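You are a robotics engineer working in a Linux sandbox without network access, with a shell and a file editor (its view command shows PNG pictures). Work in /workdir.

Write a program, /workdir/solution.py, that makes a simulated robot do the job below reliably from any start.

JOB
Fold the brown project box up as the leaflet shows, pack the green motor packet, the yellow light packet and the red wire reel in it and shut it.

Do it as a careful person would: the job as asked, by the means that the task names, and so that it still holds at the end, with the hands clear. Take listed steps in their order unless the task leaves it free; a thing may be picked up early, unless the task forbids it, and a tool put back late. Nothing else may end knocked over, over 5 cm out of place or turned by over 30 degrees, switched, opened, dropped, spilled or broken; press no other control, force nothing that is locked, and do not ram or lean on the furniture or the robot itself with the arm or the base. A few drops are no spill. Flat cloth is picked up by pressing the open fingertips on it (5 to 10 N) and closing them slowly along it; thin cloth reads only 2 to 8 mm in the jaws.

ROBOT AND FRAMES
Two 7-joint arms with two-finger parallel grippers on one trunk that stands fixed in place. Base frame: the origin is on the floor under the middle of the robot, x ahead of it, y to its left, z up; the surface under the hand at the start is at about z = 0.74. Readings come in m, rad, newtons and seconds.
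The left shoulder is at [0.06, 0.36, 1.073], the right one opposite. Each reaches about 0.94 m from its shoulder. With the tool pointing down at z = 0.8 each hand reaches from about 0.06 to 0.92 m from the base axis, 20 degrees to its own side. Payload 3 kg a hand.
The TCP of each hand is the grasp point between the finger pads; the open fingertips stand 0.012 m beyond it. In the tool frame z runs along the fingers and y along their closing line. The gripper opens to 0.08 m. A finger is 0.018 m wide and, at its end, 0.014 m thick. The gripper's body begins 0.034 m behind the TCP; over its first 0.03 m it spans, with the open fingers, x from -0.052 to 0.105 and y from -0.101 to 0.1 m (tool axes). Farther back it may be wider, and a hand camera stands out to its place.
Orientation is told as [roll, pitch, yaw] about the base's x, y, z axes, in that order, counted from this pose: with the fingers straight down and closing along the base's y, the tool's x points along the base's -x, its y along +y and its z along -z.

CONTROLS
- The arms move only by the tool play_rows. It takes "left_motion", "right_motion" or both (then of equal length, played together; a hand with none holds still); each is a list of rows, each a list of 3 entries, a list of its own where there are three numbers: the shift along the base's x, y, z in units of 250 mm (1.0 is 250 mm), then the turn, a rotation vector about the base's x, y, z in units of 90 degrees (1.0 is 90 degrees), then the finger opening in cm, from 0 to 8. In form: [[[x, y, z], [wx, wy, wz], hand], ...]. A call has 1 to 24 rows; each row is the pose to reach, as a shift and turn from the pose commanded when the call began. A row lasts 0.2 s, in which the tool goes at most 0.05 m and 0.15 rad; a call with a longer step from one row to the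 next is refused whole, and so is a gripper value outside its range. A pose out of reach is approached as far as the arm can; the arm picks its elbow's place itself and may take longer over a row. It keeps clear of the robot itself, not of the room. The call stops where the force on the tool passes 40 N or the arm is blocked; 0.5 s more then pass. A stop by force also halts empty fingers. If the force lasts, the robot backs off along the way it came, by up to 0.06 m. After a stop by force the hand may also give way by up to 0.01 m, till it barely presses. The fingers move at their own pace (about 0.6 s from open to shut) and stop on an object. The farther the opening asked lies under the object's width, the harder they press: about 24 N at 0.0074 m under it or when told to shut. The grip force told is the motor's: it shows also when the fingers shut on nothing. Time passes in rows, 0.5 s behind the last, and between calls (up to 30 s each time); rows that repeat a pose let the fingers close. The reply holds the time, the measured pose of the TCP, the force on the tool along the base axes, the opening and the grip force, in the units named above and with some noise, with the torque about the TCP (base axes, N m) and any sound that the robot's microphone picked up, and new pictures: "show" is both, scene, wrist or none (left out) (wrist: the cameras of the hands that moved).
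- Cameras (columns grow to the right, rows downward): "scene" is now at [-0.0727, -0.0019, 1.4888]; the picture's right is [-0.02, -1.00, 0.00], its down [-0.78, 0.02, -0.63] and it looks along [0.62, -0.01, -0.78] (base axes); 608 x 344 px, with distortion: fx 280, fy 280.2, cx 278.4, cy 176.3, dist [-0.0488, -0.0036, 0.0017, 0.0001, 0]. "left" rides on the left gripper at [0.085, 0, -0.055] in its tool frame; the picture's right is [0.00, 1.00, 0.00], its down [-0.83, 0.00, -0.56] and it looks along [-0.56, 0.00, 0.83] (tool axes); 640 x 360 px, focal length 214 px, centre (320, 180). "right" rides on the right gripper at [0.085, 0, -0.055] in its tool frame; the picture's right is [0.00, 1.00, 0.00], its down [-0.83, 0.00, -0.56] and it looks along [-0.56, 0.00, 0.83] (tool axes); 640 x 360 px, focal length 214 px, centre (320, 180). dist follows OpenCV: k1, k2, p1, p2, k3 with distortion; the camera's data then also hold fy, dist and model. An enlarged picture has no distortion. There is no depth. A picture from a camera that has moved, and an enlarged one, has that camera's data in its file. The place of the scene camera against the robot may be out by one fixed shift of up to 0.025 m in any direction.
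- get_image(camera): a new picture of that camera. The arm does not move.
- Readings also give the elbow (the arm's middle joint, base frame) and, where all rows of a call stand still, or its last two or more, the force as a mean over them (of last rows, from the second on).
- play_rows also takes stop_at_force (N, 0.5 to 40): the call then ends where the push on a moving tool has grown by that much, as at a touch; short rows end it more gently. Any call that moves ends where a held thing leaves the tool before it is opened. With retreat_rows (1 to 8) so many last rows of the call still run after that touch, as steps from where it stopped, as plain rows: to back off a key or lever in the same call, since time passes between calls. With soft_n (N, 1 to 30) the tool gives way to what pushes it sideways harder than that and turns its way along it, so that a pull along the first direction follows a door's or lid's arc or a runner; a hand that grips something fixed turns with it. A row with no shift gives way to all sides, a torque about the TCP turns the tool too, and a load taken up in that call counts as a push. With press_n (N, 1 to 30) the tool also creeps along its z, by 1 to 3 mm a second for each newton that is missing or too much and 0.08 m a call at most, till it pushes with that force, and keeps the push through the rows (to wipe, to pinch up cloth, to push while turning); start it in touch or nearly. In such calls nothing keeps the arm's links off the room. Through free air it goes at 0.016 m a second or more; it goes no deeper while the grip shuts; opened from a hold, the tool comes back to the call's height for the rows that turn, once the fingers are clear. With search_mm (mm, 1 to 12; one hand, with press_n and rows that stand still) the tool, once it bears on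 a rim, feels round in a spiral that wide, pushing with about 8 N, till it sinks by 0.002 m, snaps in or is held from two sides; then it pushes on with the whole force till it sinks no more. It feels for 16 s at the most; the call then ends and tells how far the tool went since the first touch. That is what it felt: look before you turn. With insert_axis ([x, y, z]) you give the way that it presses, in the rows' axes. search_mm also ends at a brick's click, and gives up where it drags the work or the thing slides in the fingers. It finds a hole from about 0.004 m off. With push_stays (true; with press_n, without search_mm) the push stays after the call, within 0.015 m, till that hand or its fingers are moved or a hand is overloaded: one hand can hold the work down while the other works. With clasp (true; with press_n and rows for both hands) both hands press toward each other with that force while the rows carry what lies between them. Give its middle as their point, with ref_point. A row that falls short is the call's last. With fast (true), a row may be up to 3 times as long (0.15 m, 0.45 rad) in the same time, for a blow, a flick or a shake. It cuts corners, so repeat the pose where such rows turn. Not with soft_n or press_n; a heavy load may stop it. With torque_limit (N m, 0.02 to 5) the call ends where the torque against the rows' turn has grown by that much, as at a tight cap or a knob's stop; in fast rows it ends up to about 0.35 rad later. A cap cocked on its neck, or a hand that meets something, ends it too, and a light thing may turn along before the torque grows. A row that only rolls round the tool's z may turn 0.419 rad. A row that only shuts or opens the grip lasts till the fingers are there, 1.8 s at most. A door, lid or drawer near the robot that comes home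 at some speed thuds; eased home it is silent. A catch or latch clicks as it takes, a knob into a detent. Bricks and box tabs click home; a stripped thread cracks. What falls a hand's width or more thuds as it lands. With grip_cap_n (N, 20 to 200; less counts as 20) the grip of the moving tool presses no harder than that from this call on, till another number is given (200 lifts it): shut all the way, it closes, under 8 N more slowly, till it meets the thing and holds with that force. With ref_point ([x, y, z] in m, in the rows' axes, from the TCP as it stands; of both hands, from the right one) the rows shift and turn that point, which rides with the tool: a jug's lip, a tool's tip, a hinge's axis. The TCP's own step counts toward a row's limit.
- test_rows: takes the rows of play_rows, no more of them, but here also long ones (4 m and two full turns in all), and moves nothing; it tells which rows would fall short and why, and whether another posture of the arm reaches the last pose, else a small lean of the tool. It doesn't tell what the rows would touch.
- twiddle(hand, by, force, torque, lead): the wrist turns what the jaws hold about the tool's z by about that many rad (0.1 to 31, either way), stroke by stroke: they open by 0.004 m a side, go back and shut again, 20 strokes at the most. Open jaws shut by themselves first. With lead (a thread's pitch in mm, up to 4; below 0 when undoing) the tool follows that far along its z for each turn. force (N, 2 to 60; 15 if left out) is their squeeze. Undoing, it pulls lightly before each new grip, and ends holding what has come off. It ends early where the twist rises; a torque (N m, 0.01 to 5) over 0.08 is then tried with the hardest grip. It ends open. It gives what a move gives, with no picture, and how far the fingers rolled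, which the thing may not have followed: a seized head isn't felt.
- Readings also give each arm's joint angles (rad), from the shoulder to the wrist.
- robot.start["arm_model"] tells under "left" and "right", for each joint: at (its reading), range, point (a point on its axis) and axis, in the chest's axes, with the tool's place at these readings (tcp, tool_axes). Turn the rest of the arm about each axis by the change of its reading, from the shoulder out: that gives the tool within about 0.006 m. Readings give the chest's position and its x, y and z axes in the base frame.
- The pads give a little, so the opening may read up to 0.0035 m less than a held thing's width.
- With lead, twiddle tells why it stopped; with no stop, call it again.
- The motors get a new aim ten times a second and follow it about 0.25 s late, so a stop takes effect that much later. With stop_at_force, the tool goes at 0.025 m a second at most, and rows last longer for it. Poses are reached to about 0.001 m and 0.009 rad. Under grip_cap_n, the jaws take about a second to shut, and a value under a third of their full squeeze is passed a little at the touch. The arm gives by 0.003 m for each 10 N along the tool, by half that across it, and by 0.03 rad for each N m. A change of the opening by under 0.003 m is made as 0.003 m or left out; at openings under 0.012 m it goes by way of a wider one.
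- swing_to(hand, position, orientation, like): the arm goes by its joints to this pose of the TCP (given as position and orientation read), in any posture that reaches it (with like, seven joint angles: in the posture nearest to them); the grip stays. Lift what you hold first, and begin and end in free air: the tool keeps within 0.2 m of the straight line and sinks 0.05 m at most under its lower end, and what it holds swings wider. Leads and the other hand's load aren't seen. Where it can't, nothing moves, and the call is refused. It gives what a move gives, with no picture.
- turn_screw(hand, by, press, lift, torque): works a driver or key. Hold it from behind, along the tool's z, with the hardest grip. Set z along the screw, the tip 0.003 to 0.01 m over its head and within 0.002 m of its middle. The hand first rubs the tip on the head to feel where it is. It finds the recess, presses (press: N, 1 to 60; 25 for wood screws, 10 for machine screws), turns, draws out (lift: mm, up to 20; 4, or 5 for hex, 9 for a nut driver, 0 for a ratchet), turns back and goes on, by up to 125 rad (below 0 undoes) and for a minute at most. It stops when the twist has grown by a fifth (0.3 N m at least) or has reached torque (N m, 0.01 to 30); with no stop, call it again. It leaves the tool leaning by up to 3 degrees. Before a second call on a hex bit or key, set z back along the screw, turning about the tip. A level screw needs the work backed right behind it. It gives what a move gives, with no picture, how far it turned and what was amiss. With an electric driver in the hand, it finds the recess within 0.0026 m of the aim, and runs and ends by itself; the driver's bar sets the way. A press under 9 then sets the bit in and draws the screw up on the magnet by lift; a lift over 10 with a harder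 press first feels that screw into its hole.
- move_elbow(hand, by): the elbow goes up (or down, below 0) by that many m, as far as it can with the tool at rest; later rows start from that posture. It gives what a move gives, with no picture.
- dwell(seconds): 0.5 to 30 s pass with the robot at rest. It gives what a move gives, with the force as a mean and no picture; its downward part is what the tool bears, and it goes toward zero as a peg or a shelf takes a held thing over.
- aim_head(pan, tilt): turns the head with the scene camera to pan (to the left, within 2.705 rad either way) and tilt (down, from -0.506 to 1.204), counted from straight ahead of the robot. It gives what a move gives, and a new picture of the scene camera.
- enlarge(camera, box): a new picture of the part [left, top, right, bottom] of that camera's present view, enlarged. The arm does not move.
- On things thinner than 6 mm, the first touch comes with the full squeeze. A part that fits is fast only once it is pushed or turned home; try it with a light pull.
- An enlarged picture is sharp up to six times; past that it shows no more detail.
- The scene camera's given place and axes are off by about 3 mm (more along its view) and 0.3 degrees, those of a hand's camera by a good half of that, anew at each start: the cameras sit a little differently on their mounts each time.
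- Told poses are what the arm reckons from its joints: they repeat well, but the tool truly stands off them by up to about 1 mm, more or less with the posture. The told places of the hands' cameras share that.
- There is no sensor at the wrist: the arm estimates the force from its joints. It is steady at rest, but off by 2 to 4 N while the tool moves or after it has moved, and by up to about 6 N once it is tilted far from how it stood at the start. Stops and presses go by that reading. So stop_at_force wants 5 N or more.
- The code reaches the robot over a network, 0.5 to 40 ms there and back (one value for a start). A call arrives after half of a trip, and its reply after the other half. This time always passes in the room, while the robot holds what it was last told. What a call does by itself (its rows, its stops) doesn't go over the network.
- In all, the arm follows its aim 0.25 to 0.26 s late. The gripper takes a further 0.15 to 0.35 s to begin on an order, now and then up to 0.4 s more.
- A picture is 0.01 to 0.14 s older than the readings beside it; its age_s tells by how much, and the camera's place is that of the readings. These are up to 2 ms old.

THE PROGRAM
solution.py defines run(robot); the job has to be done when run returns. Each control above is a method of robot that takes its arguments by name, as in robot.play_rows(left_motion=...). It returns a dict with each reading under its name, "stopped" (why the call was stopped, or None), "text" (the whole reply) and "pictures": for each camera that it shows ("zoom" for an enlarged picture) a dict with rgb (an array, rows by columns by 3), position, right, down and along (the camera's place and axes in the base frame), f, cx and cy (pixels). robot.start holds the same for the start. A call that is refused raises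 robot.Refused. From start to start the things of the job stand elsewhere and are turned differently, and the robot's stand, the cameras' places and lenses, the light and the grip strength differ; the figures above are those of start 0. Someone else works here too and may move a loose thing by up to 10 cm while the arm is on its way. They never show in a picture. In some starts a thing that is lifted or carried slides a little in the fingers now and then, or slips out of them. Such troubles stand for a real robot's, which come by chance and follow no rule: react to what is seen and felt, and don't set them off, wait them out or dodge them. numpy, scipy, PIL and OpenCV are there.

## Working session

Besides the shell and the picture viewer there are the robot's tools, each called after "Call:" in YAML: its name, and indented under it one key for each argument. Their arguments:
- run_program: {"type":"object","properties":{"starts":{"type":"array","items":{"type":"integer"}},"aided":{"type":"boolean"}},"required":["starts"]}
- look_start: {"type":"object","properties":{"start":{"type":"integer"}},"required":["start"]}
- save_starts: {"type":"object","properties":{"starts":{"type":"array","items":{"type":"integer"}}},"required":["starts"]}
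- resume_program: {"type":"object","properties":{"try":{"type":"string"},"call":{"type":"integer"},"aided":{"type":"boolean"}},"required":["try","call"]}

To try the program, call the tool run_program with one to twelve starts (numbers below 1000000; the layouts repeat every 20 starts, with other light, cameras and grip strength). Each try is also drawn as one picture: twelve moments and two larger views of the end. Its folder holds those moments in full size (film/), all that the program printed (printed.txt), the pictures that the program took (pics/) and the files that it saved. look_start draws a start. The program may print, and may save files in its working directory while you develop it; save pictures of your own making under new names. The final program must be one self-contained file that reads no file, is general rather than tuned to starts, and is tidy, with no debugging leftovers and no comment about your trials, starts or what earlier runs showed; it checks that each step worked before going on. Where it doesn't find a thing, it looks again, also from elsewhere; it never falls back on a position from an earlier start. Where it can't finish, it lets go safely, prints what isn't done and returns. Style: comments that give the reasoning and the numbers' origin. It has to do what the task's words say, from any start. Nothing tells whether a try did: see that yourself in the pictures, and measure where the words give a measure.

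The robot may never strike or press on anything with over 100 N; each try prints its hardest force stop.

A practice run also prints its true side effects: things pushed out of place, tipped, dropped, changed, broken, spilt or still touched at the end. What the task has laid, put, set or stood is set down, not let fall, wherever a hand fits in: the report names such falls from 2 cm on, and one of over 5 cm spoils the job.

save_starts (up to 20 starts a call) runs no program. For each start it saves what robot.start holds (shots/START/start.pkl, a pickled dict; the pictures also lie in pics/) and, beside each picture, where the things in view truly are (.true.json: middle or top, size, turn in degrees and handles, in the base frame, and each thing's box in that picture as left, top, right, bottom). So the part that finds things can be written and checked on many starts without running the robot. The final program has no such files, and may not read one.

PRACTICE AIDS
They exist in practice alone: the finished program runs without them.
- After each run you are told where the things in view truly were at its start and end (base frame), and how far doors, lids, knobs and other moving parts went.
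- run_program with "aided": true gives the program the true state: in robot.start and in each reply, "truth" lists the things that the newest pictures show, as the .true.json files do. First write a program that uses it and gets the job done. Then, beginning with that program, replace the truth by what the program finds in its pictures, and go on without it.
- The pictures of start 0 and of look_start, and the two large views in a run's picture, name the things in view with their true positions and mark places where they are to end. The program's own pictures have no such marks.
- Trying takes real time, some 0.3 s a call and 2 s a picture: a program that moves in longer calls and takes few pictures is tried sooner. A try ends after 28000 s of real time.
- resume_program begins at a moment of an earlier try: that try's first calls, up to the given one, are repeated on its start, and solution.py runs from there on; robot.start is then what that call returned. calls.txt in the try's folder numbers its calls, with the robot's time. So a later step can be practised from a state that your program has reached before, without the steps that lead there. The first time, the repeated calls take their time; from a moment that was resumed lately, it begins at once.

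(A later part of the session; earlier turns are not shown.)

```bash
cd /workdir; W=330 dev/lg 076 0 "== fold the far wing" "== fold the flap" | head -70
```

```text
#244 t480 == fold the far wing l[-61,25,64,142,-43,34,-52] e205,468,1345 r[-48,67,61,128,-61,24,-39] e318,-540,1161
#245 t484     l 140,200,125 o50 F-3,1,-2 r -7,-52,49 o79 F2,-1,18 BW48 Li16 nBE90 nW91 fBE90 l[-29,44,52,105,-44,53,-43] e317,426,1264 r[-48,67,61,128,-61,24,-39] e318,-540,1161
#246 t489     l 106,111,90 o3 F1,1,0 r -7,-52,49 o79 F3,-2,18 BW48 Li16 nBE90 nW91 fBE90 l[-20,54,47,94,-7,58,19] e353,403,1211 r[-48,67,61,128,-61,24,-39] e318,-539,1162
#247 t492     l 80,93,99 o3 F-4,-2,-3 r -7,-52,49 o80 F1,-2,18 BW48 Li19 nBE90 nW91 fBE90 fW101 l[-20,45,51,111,-50,43,-39] e326,389,1260 r[-48,67,61,128,-61,24,-39] e318,-539,1162
#248 t497     l 81,92,99 o3 F-3,-1,-2 r -7,-53,49 o80 F1,-2,18 BW48 Li19 nBE90 nW91 fBE90 fW101 l[-20,45,51,110,-50,43,-39] e326,389,1260 r[-48,67,61,128,-61,24,-39] e318,-539,1162
#249 t499     l 95,94,97 o3 F-1,3,-1 r -7,-53,48 o80 F2,1,19 BW48 Li17 nBE90 nW91 fBE90 fW60 l[-17,50,49,97,-32,57,-16] e344,379,1233 r[-48,67,61,128,-61,24,-39] e318,-540,1160
#250 t500     l 104,99,141 o26 F-1,1,-3 r -7,-54,48 o80 F2,-1,19 BW48 Li16 nBE90 nW91 fBE90 fW57 l[-18,47,52,96,-29,62,-18] e333,381,1250 r[-48,67,61,128,-61,24,-39] e318,-540,1161
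#251 t504     l 99,65,116 o62 F-1,2,-2 r -7,-54,48 o80 F2,0,16 BW48 Li20 nBE90 nW91 fBE90 fW57 l[-4,70,55,59,-30,97,-82] e377,315,1137 r[-48,67,61,128,-61,24,-39] e318,-540,1161
#252 t509 MOVED brown project box [0.541, -0.035, 0.742] [0.526, -0.02, 0.747]
#252 t509     l 94,37,115 o12 F1,2,1 r -6,-69,47 o80 F2,0,13 BW48 Li18 nBE90 nW91 fBE90 fW83 l[-13,72,65,71,-38,94,-129] e380,357,1139 r[-48,67,61,128,-61,24,-39] e319,-540,1160
#253 t520     l 95,35,115 o12 F1,2,1 r -8,-69,47 o80 F2,0,13 BW48 Li18 nBE90 nW91 fBE90 fW82 l[-13,72,65,71,-38,94,-129] e380,357,1139 r[-48,67,61,128,-61,24,-39] e319,-539,1160
#254 t525     l 210,115,125 o50 F-1,2,-3 r -8,-81,46 o80 F1,-3,15 BW50 Li18 nBE90 nW91 fBE90 fW57 l[-29,45,53,104,-44,54,-43] e318,428,1262 r[-48,67,60,128,-61,23,-39] e319,-539,1160
#255 t527     l 113,287,100 o80 F-1,1,-3 r -8,-80,45 o80 F0,-2,9 BW50 Li16 nBE90 nW91 fBE90 fW57 l[-62,27,65,142,-45,35,-51] e207,479,1340 r[-48,67,60,128,-61,23,-39] e319,-539,1160
#256 t527 look box 541,-37 y3.2 e[ 14.6 -33. ] -17.8 TILT15 sh0.36 mis4150 Li=18/16 BW=48/50 fW=94/57 | BW50 Li16 nBE90 nW91 fBE90 fW57
#256 t527 ! fold the far wing: the box is not where it was.
#257 t530     l 113,287,110 o80 F-1,1,-2 r -8,-81,45 o80 F0,-3,10 BW50 Li16 nBE90 nW91 fBE90 fW57 l[-65,26,68,142,-43,36,-52] e200,476,1344 r[-48,67,60,128,-62,23,-39] e319,-539,1161
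#258 t532     l 114,287,110 o80 F-1,1,-2 r -9,-80,107 o80 F0,1,1 BW45 Li16 nBE90 nW91 fBE90 fW57 l[-65,26,68,142,-43,36,-52] e199,476,1345 r[-53,63,69,132,-58,28,-38] e298,-550,1191
#259 t535     l 86,407,230 o80 F-1,2,0 r -200,-338,227 o80 F1,2,2 BW45 Li15 nBE90 nW91 fBE90 fW57 l[-123,41,116,151,-43,59,-63] e25,551,1335 r[-114,54,110,150,-56,68,-54] e31,-611,1279
#260 t536     l 86,407,230 o80 F0,2,-1 r -200,-338,226 o80 F2,2,2 BW45 Li15 nBE90 nW91 fBE90 fW57 l[-123,41,116,151,-43,59,-63] e25,551,1335 r[-114,55,110,150,-56,68,-54] e31,-611,1279
#261 t537     l 86,407,230 o80 F-1,1,0 r -201,-339,230 o80 F1,0,0 BW45 Li15 nBE90 nW91 fBE90 fW57 l[-123,41,116,151,-43,59,-63] e25,551,1335 r[-114,55,111,150,-55,69,-55] e30,-612,1279
#264 t537 look box 517,-11 y20.9 e[ 0.6 -0.5] -0.1 sh0.96 mis0 Li=14/15 BW=46/45 fW=58/57 | BW45 Li15 nBE90 nW91 fBE90 fW57
#265 t543     l 86,407,230 o80 F-1,2,-2 r 0,-49,65 o80 F2,2,1 BW45 Li15 nBE90 nW91 fBE90 fW57 l[-123,41,116,151,-43,59,-63] e25,552,1335 r[-46,74,69,122,-56,42,-59] e331,-533,1129
#266 t543 look box 517,-11 y20.9 e[ 0.6 -0.4] -0.1 sh0.86 mis17  | 
#267 t546     l 86,407,230 o80 F-1,2,-2 r 1,-50,50 o80 F-5,-1,21 BW45 Li15 nBE90 nW91 fBE90 fW57 l[-123,41,116,151,-43,59,-63] e25,552,1335 r[-45,75,67,121,-57,41,-59] e334,-531,1122
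#268 t546 look box 517,-11 y20.9 e[ 0.9 -0.5] -0.1 sh0.86 mis45  | 
#269 t548     l 142,199,125 o50 F1,3,-1 r 1,-50,50 o80 F-1,-2,17 BW45 Li15 nBE90 nW91 fBE90 fW57 l[-44,29,58,128,-39,42,-28] e248,444,1327 r[-45,75,67,121,-57,41,-59] e334,-530,1122
#270 t551     l 99,73,117 o62 F1,2,-1 r 0,-50,50 o80 F-2,-2,19 BW45 Li19 nBE90 nW91 fBE90 fW57 l[-32,60,63,98,-25,72,-69] e348,451,1198 r[-45,75,67,121,-57,41,-59] e334,-530,1122
#271 t556     l 75,76,115 o10 F4,2,-2 r 1,-51,49 o80 F-1,-3,18 BW45 Li20 nBE90 nW91 fBE90 fW156 l[-38,68,72,104,-37,73,-114] e346,485,1168 r[-45,75,67,120,-56,41,-60] e335,-530,1121
#272 t567     l 74,76,115 o10 F3,2,-2 r 1,-51,49 o80 F-1,-3,18 BW45 Li20 nBE90 nW91 fBE90 fW156 l[-38,68,72,104,-37,73,-114] e346,485,1168 r[-45,75,67,120,-56,41,-60] e335,-530,1121
#273 t572     l 146,195,126 o50 F-1,1,-2 r 1,-51,49 o80 F2,-1,17 BW48 Li20 nBE90 nW91 fBE90 fW94 l[-44,29,58,128,-39,42,-28] e247,445,1327 r[-45,75,67,120,-56,41,-60] e335,-530,1122
#274 t574     l 93,318,100 o80 F-2,2,-2 r 1,-51,49 o80 F1,-2,18 BW48 Li16 nBE90 nW91 fBE90 fW94 l[-73,21,71,149,-41,30,-55] e175,467,1359 r[-45,75,67,120,-56,41,-60] e335,-530,1122
#275 t574 look box 516,-10 y21.8 e[ 0.5 -0.7] -0.2 sh0.84 mis36 Li=20/16 BW=45/48 fW=92/94 | BW48 Li16 nBE90 nW91 fBE90 fW94
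#275 t574 == fold the flap l[-73,21,71,149,-41,30,-55] e175,467,1359 r[-45,75,67,120,-56,41,-60] e335,-530,1122
```

```bash
cd /workdir; W=330 dev/lg 076 1 "== fold the far wing" "PRINT" | head -40; echo; W=330 dev/lg 076 7 "== fold the far wing" "== fold the flap" | head -40
```

```text
#220 t440 == fold the far wing l[-60,25,64,142,-42,34,-51] e206,465,1345 r[-48,65,60,129,-62,22,-38] e315,-541,1167
#221 t443     l 138,199,125 o50 F-1,0,0 r 0,-52,49 o80 F0,1,16 WT85 IW94 BW47 Li16 nBE91 nW91 fBE91 l[-27,45,52,103,-43,54,-46] e321,418,1260 r[-48,65,60,129,-62,22,-38] e315,-541,1167
#222 t448     l 105,112,90 o2 F1,0,2 r 0,-52,49 o80 F1,1,16 WT85 IW94 BW47 Li16 nBE91 nW91 fBE91 l[-18,55,46,92,-8,60,18] e356,393,1208 r[-48,65,60,129,-62,22,-38] e315,-540,1168
#223 t452     l 80,93,99 o2 F2,2,1 r 0,-52,48 o80 F1,1,16 WT85 IW94 BW47 Li16 nBE91 nW91 fBE91 fW102 l[-19,45,51,110,-50,43,-41] e328,383,1258 r[-48,65,60,129,-62,22,-38] e315,-541,1167
#224 t456     l 82,92,99 o2 F2,2,1 r -1,-52,48 o80 F1,1,16 WT85 IW94 BW47 Li16 nBE91 nW91 fBE91 fW102 l[-19,45,51,110,-50,43,-41] e328,383,1258 r[-48,65,60,129,-62,22,-38] e315,-541,1167
#225 t458     l 96,94,98 o2 F0,2,4 r -1,-52,48 o80 F1,1,16 WT85 IW94 BW47 Li16 nBE91 nW91 fBE91 fW60 l[-15,51,49,96,-31,58,-18] e346,372,1230 r[-48,65,60,129,-62,22,-38] e315,-541,1167
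#226 t460     l 104,98,142 o26 F2,1,2 r -1,-52,48 o80 F1,1,16 WT85 IW94 BW47 Li15 nBE91 nW91 fBE91 fW57 l[-17,47,52,96,-29,61,-20] e335,376,1249 r[-48,65,60,129,-62,22,-38] e315,-541,1167
#227 t463     l 99,65,116 o63 F0,0,1 r -1,-52,48 o80 F1,-1,15 WT85 IW94 BW47 Li22 nBE91 nW91 fBE91 fW57 l[-3,71,56,58,-32,98,-83] e377,306,1132 r[-48,65,60,129,-62,22,-38] e315,-540,1167
#228 t468     l 93,42,115 o12 F3,1,1 r 1,-66,47 o80 F1,-1,10 WT85 IW94 BW47 Li20 nBE91 nW91 fBE91 fW96 l[-11,73,66,70,-39,96,-131] e380,347,1135 r[-48,66,60,129,-61,22,-38] e316,-541,1166
#229 t479     l 94,41,115 o12 F3,1,1 r -1,-66,47 o80 F1,-1,10 WT85 IW94 BW47 Li20 nBE91 nW91 fBE91 fW96 l[-11,73,66,70,-39,96,-131] e380,347,1135 r[-48,66,60,129,-61,22,-38] e316,-541,1166
#230 t484     l 210,119,125 o50 F-1,-1,1 r -1,-79,45 o80 F1,-2,8 WT85 IW94 BW50 Li20 nBE91 nW91 fBE91 fW61 l[-28,46,53,103,-44,55,-45] e322,422,1257 r[-48,65,60,129,-62,22,-38] e316,-540,1166
#231 t486     l 98,292,100 o80 F2,0,1 r -1,-79,45 o80 F1,0,9 WT85 IW94 BW50 Li17 nBE91 nW91 fBE91 fW61 l[-62,26,65,142,-45,35,-50] e207,475,1341 r[-48,65,60,129,-62,22,-38] e316,-540,1166
#232 t486 look box 534,-43 y0.7 e[ 14. -31.] -17.3 TILT14 sh0.33 mis4165 Li=18/17 BW=47/50 fW=94/61 | WT85 IW94 BW50 Li17 nBE91 nW91 fBE91 fW61
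#232 t486 ! fold the far wing: the box is not where it was.

#235 t463 == fold the far wing l[-67,20,69,149,-40,30,-53] e184,455,1360 r[-48,61,58,134,-63,17,-34] e313,-532,1187
#236 t467     l 142,200,125 o50 F0,-1,-1 r -6,-49,51 o80 F-1,0,26 BW48 Li16 nBE90 nW90 fBE90 l[-31,41,53,111,-42,50,-43] e302,427,1281 r[-47,61,58,134,-63,17,-34] e313,-532,1187
#237 t472     l 107,112,90 o3 F1,-2,-2 r -6,-49,51 o80 F-1,1,27 BW48 Li16 nBE90 nW90 fBE90 l[-21,50,47,101,-6,55,19] e341,406,1232 r[-47,61,58,134,-63,17,-34] e313,-532,1187
#238 t475     l 81,92,99 o3 F1,1,0 r -6,-50,51 o80 F-1,1,26 BW48 Li17 nBE90 nW90 fBE90 fW102 l[-21,41,52,117,-50,40,-38] e313,387,1278 r[-47,61,58,134,-63,17,-33] e313,-532,1187
#239 t480     l 81,92,99 o3 F-3,1,0 r -6,-50,51 o80 F-1,1,26 BW48 Li17 nBE90 nW90 fBE90 fW101 l[-21,41,52,116,-50,41,-38] e313,387,1277 r[-47,61,58,134,-63,17,-33] e313,-532,1187
#240 t481     l 96,95,98 o3 F0,-1,1 r -6,-50,51 o80 F-1,2,26 BW48 Li17 nBE90 nW90 fBE90 fW60 l[-19,47,50,105,-31,54,-16] e333,384,1251 r[-47,61,58,134,-63,17,-34] e313,-532,1186
#241 t483     l 105,99,142 o26 F1,-2,-1 r -6,-50,50 o80 F-1,1,26 BW48 Li16 nBE90 nW90 fBE90 fW57 l[-20,43,53,103,-28,58,-18] e320,386,1269 r[-47,61,58,134,-63,17,-34] e313,-532,1187
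#242 t486     l 99,66,117 o63 F1,0,-1 r -6,-50,50 o80 F-1,1,27 BW48 Li22 nBE90 nW90 fBE90 fW57 l[-10,67,58,72,-31,92,-79] e375,342,1158 r[-47,61,58,134,-63,17,-34] e313,-532,1187
#243 t491     l 75,67,115 o13 F2,-1,0 r -5,-52,50 o80 F-1,2,24 BW48 Li21 nBE90 nW90 fBE90 fW149 l[-18,71,68,81,-39,92,-126] e377,381,1149 r[-48,62,59,134,-63,18,-34] e313,-533,1185
#244 t503     l 75,67,115 o13 F1,-1,0 r -5,-52,50 o80 F-1,2,24 BW48 Li21 nBE90 nW90 fBE90 fW149 l[-18,71,68,81,-39,92,-126] e377,381,1149 r[-48,62,59,134,-63,18,-34] e313,-533,1185
#245 t508     l 146,194,126 o50 F0,0,0 r -5,-52,50 o80 F0,1,22 BW48 Li21 nBE90 nW90 fBE90 fW89 l[-32,41,54,111,-43,51,-43] e303,431,1280 r[-48,62,59,134,-63,18,-34] e313,-533,1185
#246 t510     l -2,333,100 o80 F1,0,0 r -5,-52,50 o80 F-1,1,23 BW48 Li16 nBE90 nW90 fBE90 fW89 l[-68,22,70,148,-42,31,-52] e185,465,1356 r[-48,62,59,134,-63,18,-34] e313,-533,1186
#247 t510 look box 504,-34 y3.1 e[0.1 0.2] 0.1 TILT1 sh0.84 mis89 Li=18/16 BW=48/48 fW=88/89 | BW48 Li16 nBE90 nW90 fBE90 fW89
#247 t510 == fold the flap l[-68,22,70,148,-42,31,-52] e185,465,1356 r[-48,62,59,134,-63,18,-34] e313,-533,1186
```

```bash
cd /workdir; for s in 5 15 2; do echo "--- $s"; W=215 dev/lg 076 $s "== fold the near wing" "== fold the flap" | sed 's/nBE[0-9]* //; s/fBE[0-9]* //; s/ r\[.*//' ; done
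```

```text
--- 5
#272 t477 == fold the near wing l[-83,28,83,154,-54,34,-42] e160,506,1348
#273 t480     l -140,202,125 o50 F0,0,1 r 0,-47,51 o80 F3,-1,24 BW47 Li16 l[-84,28,112,166,-49,35,-14] e148,472,1367
#275 t486     l -107,113,91 o3 F1,1,1 r 0,-47,51 o80 F4,-1,23 BW47 Li16 l[-32,21,65,151,-143,16,-5] e221,372,1357
#276 t490     l -80,93,100 o3 F0,-1,0 r 0,-48,51 o80 F4,-1,23 BW47 Li19 nW101 l[-32,26,68,146,-37,31,-8] e241,381,1344
#277 t494     l -80,93,100 o3 F0,-1,0 r 0,-48,51 o80 F4,-1,23 BW47 Li19 nW101 l[-32,26,68,146,-37,31,-8] e241,381,1344
#278 t496     l -96,95,99 o3 F3,1,2 r 0,-48,51 o80 F5,-1,22 BW47 Li18 nW60 l[-26,17,63,151,-65,19,-19] e206,350,1365
#279 t498     l -104,100,142 o26 F0,0,-2 r 0,-48,51 o80 F3,0,25 BW47 Li16 nW57 l[-59,16,99,155,-53,23,-28] e168,383,1380
#280 t503     l -99,66,117 o63 F1,3,1 r 0,-48,51 o80 F3,-1,25 BW47 Li21 nW57 l[-62,-13,113,150,-69,16,-111] e78,232,1373
#281 t508     l -71,71,116 o12 F-2,1,1 r 0,-48,51 o80 F3,-1,24 BW47 Li21 nW156 l[-59,-23,107,150,-58,6,-68] e55,196,1355
#282 t520     l -72,71,116 o12 F-1,1,1 r -1,-47,51 o80 F3,-1,25 BW47 Li21 nW156 l[-59,-23,107,150,-58,6,-68] e55,196,1355
#283 t525     l -126,174,126 o50 F0,1,1 r 0,-47,51 o80 F3,0,23 BW48 Li21 nW87 l[-1,-13,49,165,-30,25,-89] e41,297,1393
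#284 t528     l -140,201,125 o50 F2,-1,0 r 0,-47,51 o80 F3,-1,24 BW48 Li21 nW87 l[10,-16,36,169,22,26,-62] e29,316,1395
#285 t530     l -5,336,100 o80 F-1,1,1 r 0,-47,51 o80 F2,-1,26 BW48 Li16 nW87 l[-11,0,20,159,-1,21,-80] e143,347,1389
#286 t532     l 159,432,241 o80 F-1,0,1 r 0,-47,51 o80 F3,-1,26 BW48 Li16 nW87 l[-17,4,13,126,-1,50,-93] e165,373,1382
#291 t539     l -5,336,101 o80 F1,1,1 r 0,-47,51 o80 F3,0,26 BW48 Li16 nW87 l[-81,14,84,157,-35,26,-56] e155,433,1377
#292 t539 look box 463,-38 y3.0 e[0.3 1.7] -0.0 sh0.78 mis81 Li=15/16 BW=50/48 nW=84/87 | BW48 Li16 nW87 fBE90
#292 t539 PRINT Not yet able to fold the near wing.
#293 t542     l -140,202,126 o50 F1,2,1 r 0,-47,51 o80 F1,-1,26 BW48 Li16 nW87 l[-94,21,124,167,-37,30,-23] e123,436,1384
#295 t549     l -98,89,114 o62 F0,3,1 r 0,-47,51 o80 F4,0,24 BW48 Li18 nW87 l[-62,-10,110,152,-79,16,-105] e89,249,1379
#296 t550     l -98,67,118 o62 F-1,1,2 r 0,-47,51 o80 F3,0,25 BW48 Li20 nW87 l[-63,-12,113,150,-72,16,-109] e82,237,1375
#297 t555     l -70,72,116 o11 F-3,0,1 r 0,-47,51 o80 F3,0,24 BW48 Li21 nW158 l[-61,-22,107,150,-61,6,-65] e60,199,1357
#298 t566     l -72,71,116 o12 F-1,1,2 r 0,-47,51 o80 F4,0,24 BW48 Li21 nW158 l[-61,-22,107,150,-61,6,-65] e60,199,1357
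#299 t572     l -126,175,126 o50 F0,-1,2 r -1,-47,51 o80 F1,1,24 BW48 Li21 nW89 l[-66,23,108,160,-68,47,-63] e171,416,1375
#300 t574     l -141,202,125 o50 F1,0,-1 r -1,-47,51 o80 F1,0,23 BW48 Li21 nW89 l[-83,30,109,166,-52,37,-12] e154,481,1362
#301 t576     l -5,336,100 o80 F-1,1,1 r 0,-47,51 o80 F2,0,23 BW48 Li16 nW89 l[-84,31,83,154,-58,37,-40] e159,520,1340
#302 t576 look box 463,-38 y3.0 e[0.5 1.7] -0.0 sh0.79 mis96 Li=15/16 BW=50/48 nW=87/89 | BW48 Li16 nW89 fBE90
#302 t576 PRINT Not yet able to fold the near wing.
#303 t580     l -140,202,125 o50 F0,2,1 r 0,-47,51 o80 F2,0,23 BW48 Li16 nW89 l[-83,30,109,166,-52,37,-13] e154,482,1361
#305 t586     l -98,89,115 o62 F0,3,0 r 0,-47,51 o80 F2,0,24 BW48 Li18 nW89 l[-62,-10,110,152,-78,16,-106] e89,249,1379
#306 t587     l -98,66,117 o62 F1,2,2 r 0,-47,51 o80 F2,0,24 BW48 Li22 nW89 l[-63,-13,113,150,-70,16,-110] e81,234,1374
#307 t592     l -70,71,115 o12 F-3,0,1 r -1,-47,51 o80 F2,0,23 BW48 Li21 nW158 l[-60,-23,107,150,-59,5,-66] e56,195,1355
#308 t603     l -70,72,115 o12 F-1,0,0 r -1,-47,51 o80 F2,0,23 BW48 Li21 nW158 l[-60,-23,107,150,-59,6,-66] e56,196,1355
#309 t610     l -125,175,126 o50 F0,1,1 r 0,-47,51 o80 F3,0,24 BW47 Li21 nW90 l[20,-10,25,164,-41,28,-81] e67,320,1397
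#310 t613     l -139,202,125 o50 F0,0,0 r 0,-47,51 o80 F4,0,23 BW47 Li21 nW90 l[26,-14,15,169,9,25,-54] e51,340,1399
#311 t615     l -5,337,100 o80 F0,0,0 r 0,-47,51 o80 F2,-1,25 BW47 Li16 nW90 l[11,0,-1,159,0,21,-80] e144,346,1388
#312 t617     l 159,433,240 o80 F-1,0,-1 r 0,-47,51 o80 F2,0,25 BW47 Li16 nW90 l[3,4,-8,125,1,50,-95] e166,365,1382
#317 t624     l -5,337,100 o80 F1,1,0 r 0,-47,51 o80 F4,0,24 BW47 Li16 nW90 l[-81,14,83,157,-34,25,-56] e154,433,1377
#318 t624 look box 463,-38 y3.0 e[0.2 1.7] -0.0 sh0.81 mis98 Li=16/16 BW=49/47 nW=88/90 | BW47 Li16 nW90 fBE90
#318 t624 == fold the far wing l[-81,14,83,157,-34,25,-56] e154,433,1377
#319 t628     l 140,202,125 o50 F0,1,0 r 0,-47,51 o80 F3,0,25 BW47 Li16 nW90 l[-35,34,55,122,-40,45,-41] e275,426,1310
#320 t632     l 106,113,90 o3 F-1,1,1 r 0,-47,51 o80 F2,1,25 BW47 Li17 nW90 l[-25,44,48,113,-1,48,17] e322,411,1262
#321 t636     l 81,94,100 o3 F5,1,0 r 0,-48,51 o80 F3,0,26 BW47 Li16 nW90 fW102 l[-21,35,51,125,-47,35,-34] e290,380,1304
#322 t640     l 80,94,100 o3 F4,1,1 r 0,-48,50 o80 F3,0,25 BW47 Li16 nW90 fW102 l[-21,35,52,125,-47,35,-34] e290,379,1304
#323 t642     l 95,96,99 o3 F-2,1,1 r 0,-48,50 o80 F3,0,25 BW47 Li16 nW90 fW60 l[-20,40,51,115,-27,47,-14] e311,384,1281
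#324 t644     l 104,101,142 o26 F1,1,0 r 0,-48,50 o80 F3,0,25 BW47 Li16 nW90 fW57 l[-23,36,54,114,-23,52,-17] e293,388,1300
#325 t648     l 98,66,118 o63 F0,2,1 r 0,-48,50 o80 F4,-1,25 BW47 Li20 nW90 fW57 l[-16,61,60,88,-28,84,-76] e364,373,1191
#326 t652 STOP row 18 (left hand): the held thing left the tool; the commanded pose is now the measured one l 74,72,115 o11 F0,0,1 r 1,-48,51 o80 F2,0,4
#326 t652     l 74,72,115 o11 F0,0,1 r 1,-48,51 o80 F2,0,4 BW47 Li22 nW90 fW155 l[-23,67,69,94,-37,85,-120] e368,409,1171
#327 t654     l 74,72,116 o11 F3,0,1 r 1,-49,50 o80 F3,-1,27 BW47 Li21 nW90 fW156 l[-24,67,69,94,-37,85,-122] e368,411,1170
#328 t665     l 74,72,116 o11 F2,0,0 r 1,-49,50 o80 F1,-3,28 BW47 Li21 nW90 fW156 l[-24,67,69,94,-37,85,-122] e368,411,1170
#329 t670     l 141,200,126 o50 F-1,0,1 r 0,-48,50 o80 F1,0,25 BW48 Li21 nW90 fW93 l[-34,34,55,122,-40,45,-41] e274,425,1311
#330 t673     l -4,335,101 o80 F1,0,0 r 0,-48,50 o80 F0,1,25 BW48 Li16 nW90 fW93 l[-81,13,83,157,-33,25,-57] e154,427,1378
#331 t675     l 161,430,241 o80 F0,1,0 r 0,-48,50 o80 F0,1,25 BW48 Li16 nW90 fW93 l[-81,23,81,124,-28,55,-74] e161,484,1358
#336 t680     l -9,335,101 o80 F0,2,0 r 1,-48,50 o80 F1,0,25 BW48 Li16 nW90 fW93 l[-80,13,83,157,-32,25,-58] e154,425,1379
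#337 t680 look box 462,-38 y2.6 e[0.2 0.9] 0.6 TILT1 sh0.81 mis63 Li=16/16 BW=50/48 fW=96/93 | BW48 Li16 nW90 fW93
#337 t680 == fold the flap l[-80,13,83,157,-32,25,-58] e154,425,1379
--- 15
#252 t458 == fold the near wing l[-75,30,80,151,-56,37,-37] e182,504,1339
#253 t461     l -140,200,125 o50 F2,1,0 r 2,-48,50 o80 F1,0,21 BW48 Li16 l[-72,27,103,161,-49,36,-14] e174,455,1364
#255 t467     l -105,112,89 o3 F3,-1,0 r 2,-49,50 o80 F1,0,22 BW48 Li16 l[-49,58,75,153,-129,41,-47] e301,519,1225
#256 t470     l -81,94,99 o3 F0,0,-2 r 1,-49,50 o80 F2,1,22 BW48 Li17 nW102 l[-40,68,81,136,-75,65,12] e341,489,1179
#257 t475     l -81,94,98 o3 F0,1,0 r 2,-49,50 o80 F2,1,22 BW48 Li17 nW103 l[-40,68,81,136,-75,65,12] e341,489,1179
#258 t477     l -95,96,97 o3 F4,1,2 r 2,-49,50 o80 F2,1,22 BW48 Li17 nW60 l[-42,64,82,144,-94,61,-12] e330,491,1202
#259 t479     l -104,100,141 o26 F3,1,0 r 2,-49,50 o80 F2,1,23 BW48 Li16 nW58 l[-46,63,90,147,-87,64,-14] e314,505,1219
#260 t484     l -98,66,117 o63 F2,3,1 r 2,-49,50 o80 F2,0,22 BW48 Li20 nW58 l[-28,51,82,144,-103,71,-109] e322,405,1263
#261 t488 STOP row 18 (left hand): the held thing left the tool; the commanded pose is now the measured one l -73,70,115 o12 F2,-1,0 r -1,-52,50 o80 F1,1,2
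#261 t488     l -73,70,115 o12 F2,-1,0 r -1,-52,50 o80 F1,1,2 BW48 Li21 nW156 l[-30,56,82,143,-107,73,-60] e333,425,1240
#262 t489     l -72,70,114 o12 F-1,0,2 r -1,-51,49 o79 F3,0,23 BW48 Li21 nW156 l[-30,56,82,143,-107,73,-60] e333,425,1239
#263 t501     l -72,70,114 o12 F1,0,2 r -2,-51,49 o79 F3,0,23 BW48 Li21 nW156 l[-30,56,82,143,-107,73,-60] e333,425,1239
#264 t506     l -124,172,125 o50 F2,1,1 r -2,-51,49 o79 F3,1,22 BW48 Li21 nW93 l[-48,52,93,153,-84,74,-59] e286,487,1271
#265 t509     l -139,200,125 o50 F2,-1,0 r -2,-51,49 o79 F1,1,22 BW48 Li21 nW93 l[-65,58,93,158,-74,62,1] e247,565,1244
#266 t511     l -11,332,100 o80 F2,1,1 r -2,-51,49 o79 F1,0,23 BW48 Li16 nW93 l[-80,61,85,149,-78,63,-26] e188,622,1220
#267 t514     l 141,461,240 o80 F1,0,1 r -2,-51,49 o79 F1,1,23 BW48 Li16 nW93 l[-83,61,94,120,-62,79,-54] e176,620,1234
#272 t521     l -12,332,100 o80 F2,2,2 r -2,-51,49 o79 F1,1,22 BW48 Li16 nW93 l[-69,15,76,154,-36,26,-51] e172,428,1372
#273 t521 look box 477,-66 y1.6 e[ 1.7 -0.3] -0.4 sh0.75 mis64 Li=22/16 BW=44/48 nW=96/93 | BW48 Li16 nW93 fBE92
#273 t521 == fold the far wing l[-69,15,76,154,-36,26,-51] e172,428,1372
#274 t524     l 143,199,125 o50 F3,1,0 r -2,-51,49 o79 F2,1,22 BW48 Li16 nW93 l[-29,38,54,115,-41,48,-40] e296,413,1293
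#275 t529     l 108,112,88 o3 F4,-1,0 r -2,-51,49 o79 F2,1,21 BW48 Li17 nW93 l[-20,48,48,106,-4,51,21] e337,395,1243
#276 t533     l 79,94,97 o3 F-1,0,2 r -2,-53,49 o80 F2,2,21 BW48 Li21 nW93 fW101 l[-17,39,51,119,-49,39,-34] e308,368,1286
#277 t537     l 79,94,97 o3 F1,0,2 r -2,-52,49 o80 F2,2,21 BW48 Li21 nW93 fW101 l[-17,39,51,119,-49,39,-34] e308,368,1286
#278 t539     l 95,96,96 o3 F0,0,0 r -2,-52,49 o80 F2,3,21 BW48 Li20 nW93 fW60 l[-14,44,49,108,-28,51,-14] e326,365,1262
#279 t541     l 103,100,140 o26 F2,0,-2 r -2,-52,49 o80 F2,2,20 BW48 Li16 nW93 fW57 l[-17,41,53,107,-26,56,-15] e313,371,1279
#280 t544     l 101,66,115 o63 F2,1,0 r -2,-52,49 o80 F2,1,21 BW48 Li19 nW93 fW57 l[-8,64,57,77,-28,89,-76] e370,335,1171
#281 t549 STOP row 19 (left hand): the held thing left the tool; the commanded pose is now the measured one l 78,69,114 o12 F1,1,0 r 8,-58,48 o80 F1,2,2
#281 t549     l 78,69,114 o12 F1,1,0 r 8,-58,48 o80 F1,2,2 BW48 Li21 nW93 fW146 l[-17,69,68,86,-38,89,-122] e376,375,1155
#282 t550     l 78,70,114 o12 F2,1,0 r 9,-58,46 o79 F-1,2,10 BW48 Li21 nW93 fW146 l[-17,69,68,85,-38,89,-122] e376,374,1155
#283 t561     l 78,69,114 o12 F1,1,0 r 9,-58,46 o79 F-1,1,10 BW48 Li21 nW93 fW146 l[-17,69,68,85,-38,89,-122] e376,374,1155
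#284 t566     l 141,199,125 o50 F2,0,0 r 9,-58,45 o80 F1,1,11 BW48 Li21 nW93 fW86 l[-30,38,54,115,-42,48,-40] e296,417,1291
#285 t569     l -17,326,99 o80 F1,1,1 r 9,-59,45 o80 F1,1,11 BW48 Li16 nW93 fW86 l[-69,17,75,153,-38,28,-49] e176,437,1368
#286 t569 look box 469,-61 y-1.7 e[ 2.1 -1.5] -0.7 TILT1 sh0.65 mis49 Li=24/16 BW=44/48 fW=78/86 | BW48 Li16 nW93 fW86
#286 t569 PRINT Not yet able to fold the far wing.
#287 t572     l 144,198,125 o50 F0,1,0 r 9,-58,45 o80 F0,1,11 BW48 Li16 nW93 fW86 l[-28,39,54,114,-42,49,-43] e299,414,1289
#288 t575     l 101,63,115 o62 F1,2,-1 r 9,-58,45 o80 F0,1,10 BW48 Li20 nW93 fW86 l[-6,65,57,75,-30,92,-77] e370,323,1168
#289 t580     l 77,66,113 o12 F5,2,-1 r 9,-59,45 o80 F-2,1,9 BW48 Li21 nW93 fW152 l[-14,69,67,84,-38,91,-124] e375,360,1158
#290 t592     l 77,66,113 o12 F4,2,-1 r 9,-59,45 o80 F-2,1,8 BW48 Li21 nW93 fW152 l[-14,69,67,84,-38,91,-124] e375,360,1158
#291 t596     l 150,195,125 o50 F1,0,0 r 10,-59,45 o80 F0,2,8 BW48 Li21 nW93 fW91 l[-29,39,54,114,-43,50,-42] e299,416,1288
#292 t599     l -15,332,100 o80 F2,1,-1 r 10,-59,44 o80 F1,2,7 BW48 Li16 nW93 fW91 l[-71,16,77,154,-36,27,-52] e169,433,1372
#293 t599 look box 467,-59 y-0.4 e[ 2.  -0.5] -0.4 sh0.74 mis35 Li=22/16 BW=44/48 fW=89/91 | BW48 Li16 nW93 fW91
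#293 t599 == fold the flap l[-71,16,77,154,-36,27,-52] e169,433,1372
--- 2
#215 t399 == fold the near wing l[-77,30,78,150,-55,37,-42] e177,512,1337
#216 t402     l -142,199,125 o50 F-1,1,0 r 3,-48,51 o80 F0,-3,24 BW47 Li16 l[-79,28,104,162,-50,36,-19] e164,474,1361
#218 t408 TEXT left hand out of reach, approached as far as the arm can: row 12 (row 12: joint 3, 5 at its end (1 is at the shoulder); short by 0.004 m and 0.105 rad)
#218 t408     l -127,138,129 o50 F-1,0,0 r 3,-48,51 o80 F-1,-3,24 BW47 Li16 l[-124,-3,163,146,-165,-3,43] e132,298,1385
#218 t408 SHORT l -127,138,129 o50 F-1,0,0 r 3,-48,51 o80 F-1,-3,24 lag ['-20,27,39'] l[-124,-3,163,146,-165,-3,43] e132,298,1385
#218 t408 TEST every row is in reach
#219 t408 ! fold the near wing: the left hand fell short of its aim.
#220 t410     l -127,138,138 o62 F0,2,-1 r 3,-48,51 o80 F-1,-4,24 BW47 Li16 l[-122,-1,158,147,-157,-4,32] e129,308,1388
#221 t411     l -126,138,138 o62 F0,1,-1 r 1,-48,101 o80 F0,-2,-1 BW47 Li16 l[-122,-1,158,147,-155,-4,30] e129,309,1388
#222 t415     l -34,444,230 o80 F-1,-1,-1 r -35,-357,222 o80 F0,-1,0 BW47 Li16 l[-131,33,123,152,-35,54,-70] e24,508,1362
#223 t416     l -34,444,229 o80 F-1,0,-1 r -35,-357,222 o80 F0,-1,1 BW47 Li16 l[-131,33,124,152,-35,54,-70] e24,508,1362
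#224 t417     l -34,444,229 o80 F-1,0,-1 r -34,-357,230 o80 F1,0,-2 BW47 Li16 l[-131,33,124,152,-35,54,-70] e24,508,1362
#227 t417 look box 485,-42 y0.7 e[1.2 0.7] 0.7 sh0.90 mis0 Li=15/16 BW=48/47 nW=-2/0 | BW47 Li16 fBE91
#228 t422     l -34,443,230 o80 F0,0,-2 r 1,-47,64 o80 F0,-1,0 BW47 Li16 l[-131,34,124,152,-35,54,-70] e23,508,1362
#229 t422 look box 485,-42 y0.7 e[1.2 0.7] 0.7 sh0.82 mis63  | 
#230 t424     l -35,443,230 o80 F0,1,-2 r 2,-47,51 o80 F-2,-3,25 BW47 Li16 l[-131,34,124,152,-35,54,-70] e24,508,1362
#231 t424 look box 486,-42 y0.7 e[1.5 1.1] 0.7 sh0.81 mis90  | 
#232 t427     l -141,200,124 o50 F0,1,0 r 2,-47,51 o80 F-1,-2,24 BW47 Li16 l[-105,13,135,165,-22,26,-39] e112,390,1394
#234 t435     l -106,115,88 o3 F0,0,-1 r 2,-47,51 o80 F-1,-1,24 BW47 Li16 l[-42,33,67,149,-143,19,-22] e259,437,1320
#235 t438     l -81,96,98 o3 F-3,1,-1 r 2,-47,51 o80 F-1,-2,25 BW47 Li15 nW102 l[-37,36,70,141,-49,37,-6] e274,423,1312
#236 t443     l -81,96,98 o3 F-2,1,0 r 2,-47,51 o80 F-1,-2,25 BW47 Li15 nW102 l[-37,36,70,141,-49,37,-6] e274,423,1312
#237 t445     l -95,98,97 o3 F1,2,0 r 2,-47,51 o80 F0,-2,24 BW47 Li15 nW60 l[-36,28,68,148,-76,25,-19] e247,401,1338
#238 t446     l -104,104,140 o26 F-1,-1,-1 r 2,-47,51 o80 F1,-3,25 BW47 Li15 nW58 l[-54,25,88,152,-64,27,-27] e205,420,1360
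#239 t451     l -98,69,116 o62 F1,2,-2 r 3,-48,51 o80 F0,-1,24 BW47 Li20 nW58 l[-28,25,75,147,-98,43,-105] e232,361,1351
#240 t456     l -72,74,115 o13 F-4,0,0 r 2,-47,51 o80 F-1,-1,23 BW47 Li21 nW156 l[-30,30,74,145,-101,46,-55] e254,381,1335
#241 t467     l -71,75,115 o13 F-3,0,1 r 2,-47,51 o80 F0,0,23 BW47 Li21 nW156 l[-30,30,74,145,-101,46,-54] e254,380,1335
#242 t473     l -127,175,124 o50 F-1,1,0 r 2,-47,51 o80 F1,-3,24 BW48 Li21 nW93 l[-65,21,103,158,-72,43,-67] e173,414,1375
#243 t475     l -142,200,125 o50 F0,1,-1 r 2,-47,51 o80 F3,-5,25 BW48 Li21 nW93 l[-79,28,104,162,-50,36,-19] e163,471,1362
#244 t478     l -20,336,99 o80 F0,1,1 r 2,-47,51 o80 F3,-5,25 BW48 Li16 nW93 l[-78,30,78,150,-56,37,-42] e177,513,1337
#245 t478 look box 486,-42 y0.5 e[1.4 1. ] 0.5 sh0.79 mis79 Li=16/16 BW=48/48 nW=92/93 | BW48 Li16 nW93 fBE91
#245 t478 == fold the far wing l[-78,30,78,150,-56,37,-42] e177,513,1337
#246 t481     l 139,203,125 o50 F0,2,-1 r 2,-47,51 o80 F1,-3,24 BW48 Li16 nW93 l[-37,46,62,113,-51,54,-38] e306,454,1266
#247 t486     l 106,114,89 o3 F-1,1,-3 r 2,-47,51 o80 F0,-1,23 BW48 Li17 nW93 l[-27,54,54,104,-14,54,23] e344,431,1218
#248 t490     l 80,95,98 o3 F1,0,0 r 2,-47,51 o80 F2,-1,23 BW48 Li20 nW93 fW101 l[-27,46,60,118,-58,44,-33] e321,414,1262
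#249 t494     l 80,95,98 o3 F1,1,0 r 2,-47,51 o80 F2,0,24 BW48 Li20 nW93 fW101 l[-27,46,60,118,-58,44,-33] e321,414,1262
#250 t496     l 95,96,98 o3 F0,0,-1 r 2,-48,51 o80 F2,1,24 BW48 Li19 nW93 fW60 l[-24,51,58,107,-39,56,-11] e338,406,1238
#251 t498     l 104,102,142 o26 F1,0,-2 r 2,-48,51 o80 F3,1,24 BW48 Li16 nW93 fW57 l[-26,47,61,106,-35,60,-13] e325,409,1258
#252 t501     l 99,68,117 o62 F0,2,-1 r 2,-48,51 o80 F1,1,24 BW48 Li20 nW93 fW57 l[-14,69,64,77,-36,92,-76] e376,359,1154
#253 t506     l 75,72,115 o12 F4,1,-2 r 2,-48,51 o80 F0,1,25 BW48 Li21 nW93 fW153 l[-21,75,74,85,-44,92,-123] e379,396,1135
#254 t517     l 75,72,115 o12 F2,1,-2 r 1,-48,51 o80 F0,1,25 BW48 Li21 nW93 fW153 l[-21,75,74,85,-44,92,-123] e379,396,1135
#255 t522     l 144,199,125 o50 F0,0,0 r 1,-48,51 o80 F0,0,24 BW48 Li21 nW93 fW92 l[-38,47,63,113,-53,55,-37] e307,462,1261
#256 t524     l -18,334,100 o80 F0,2,0 r 2,-48,51 o80 F-1,-1,23 BW48 Li16 nW93 fW92 l[-78,32,78,150,-58,38,-41] e178,520,1332
#257 t524 look box 486,-42 y0.6 e[2.  0.2] 0.6 TILT1 sh0.82 mis45 Li=16/16 BW=48/48 fW=94/92 | BW48 Li16 nW93 fW92
#257 t524 == fold the flap l[-78,32,78,150,-58,38,-41] e178,520,1332
```

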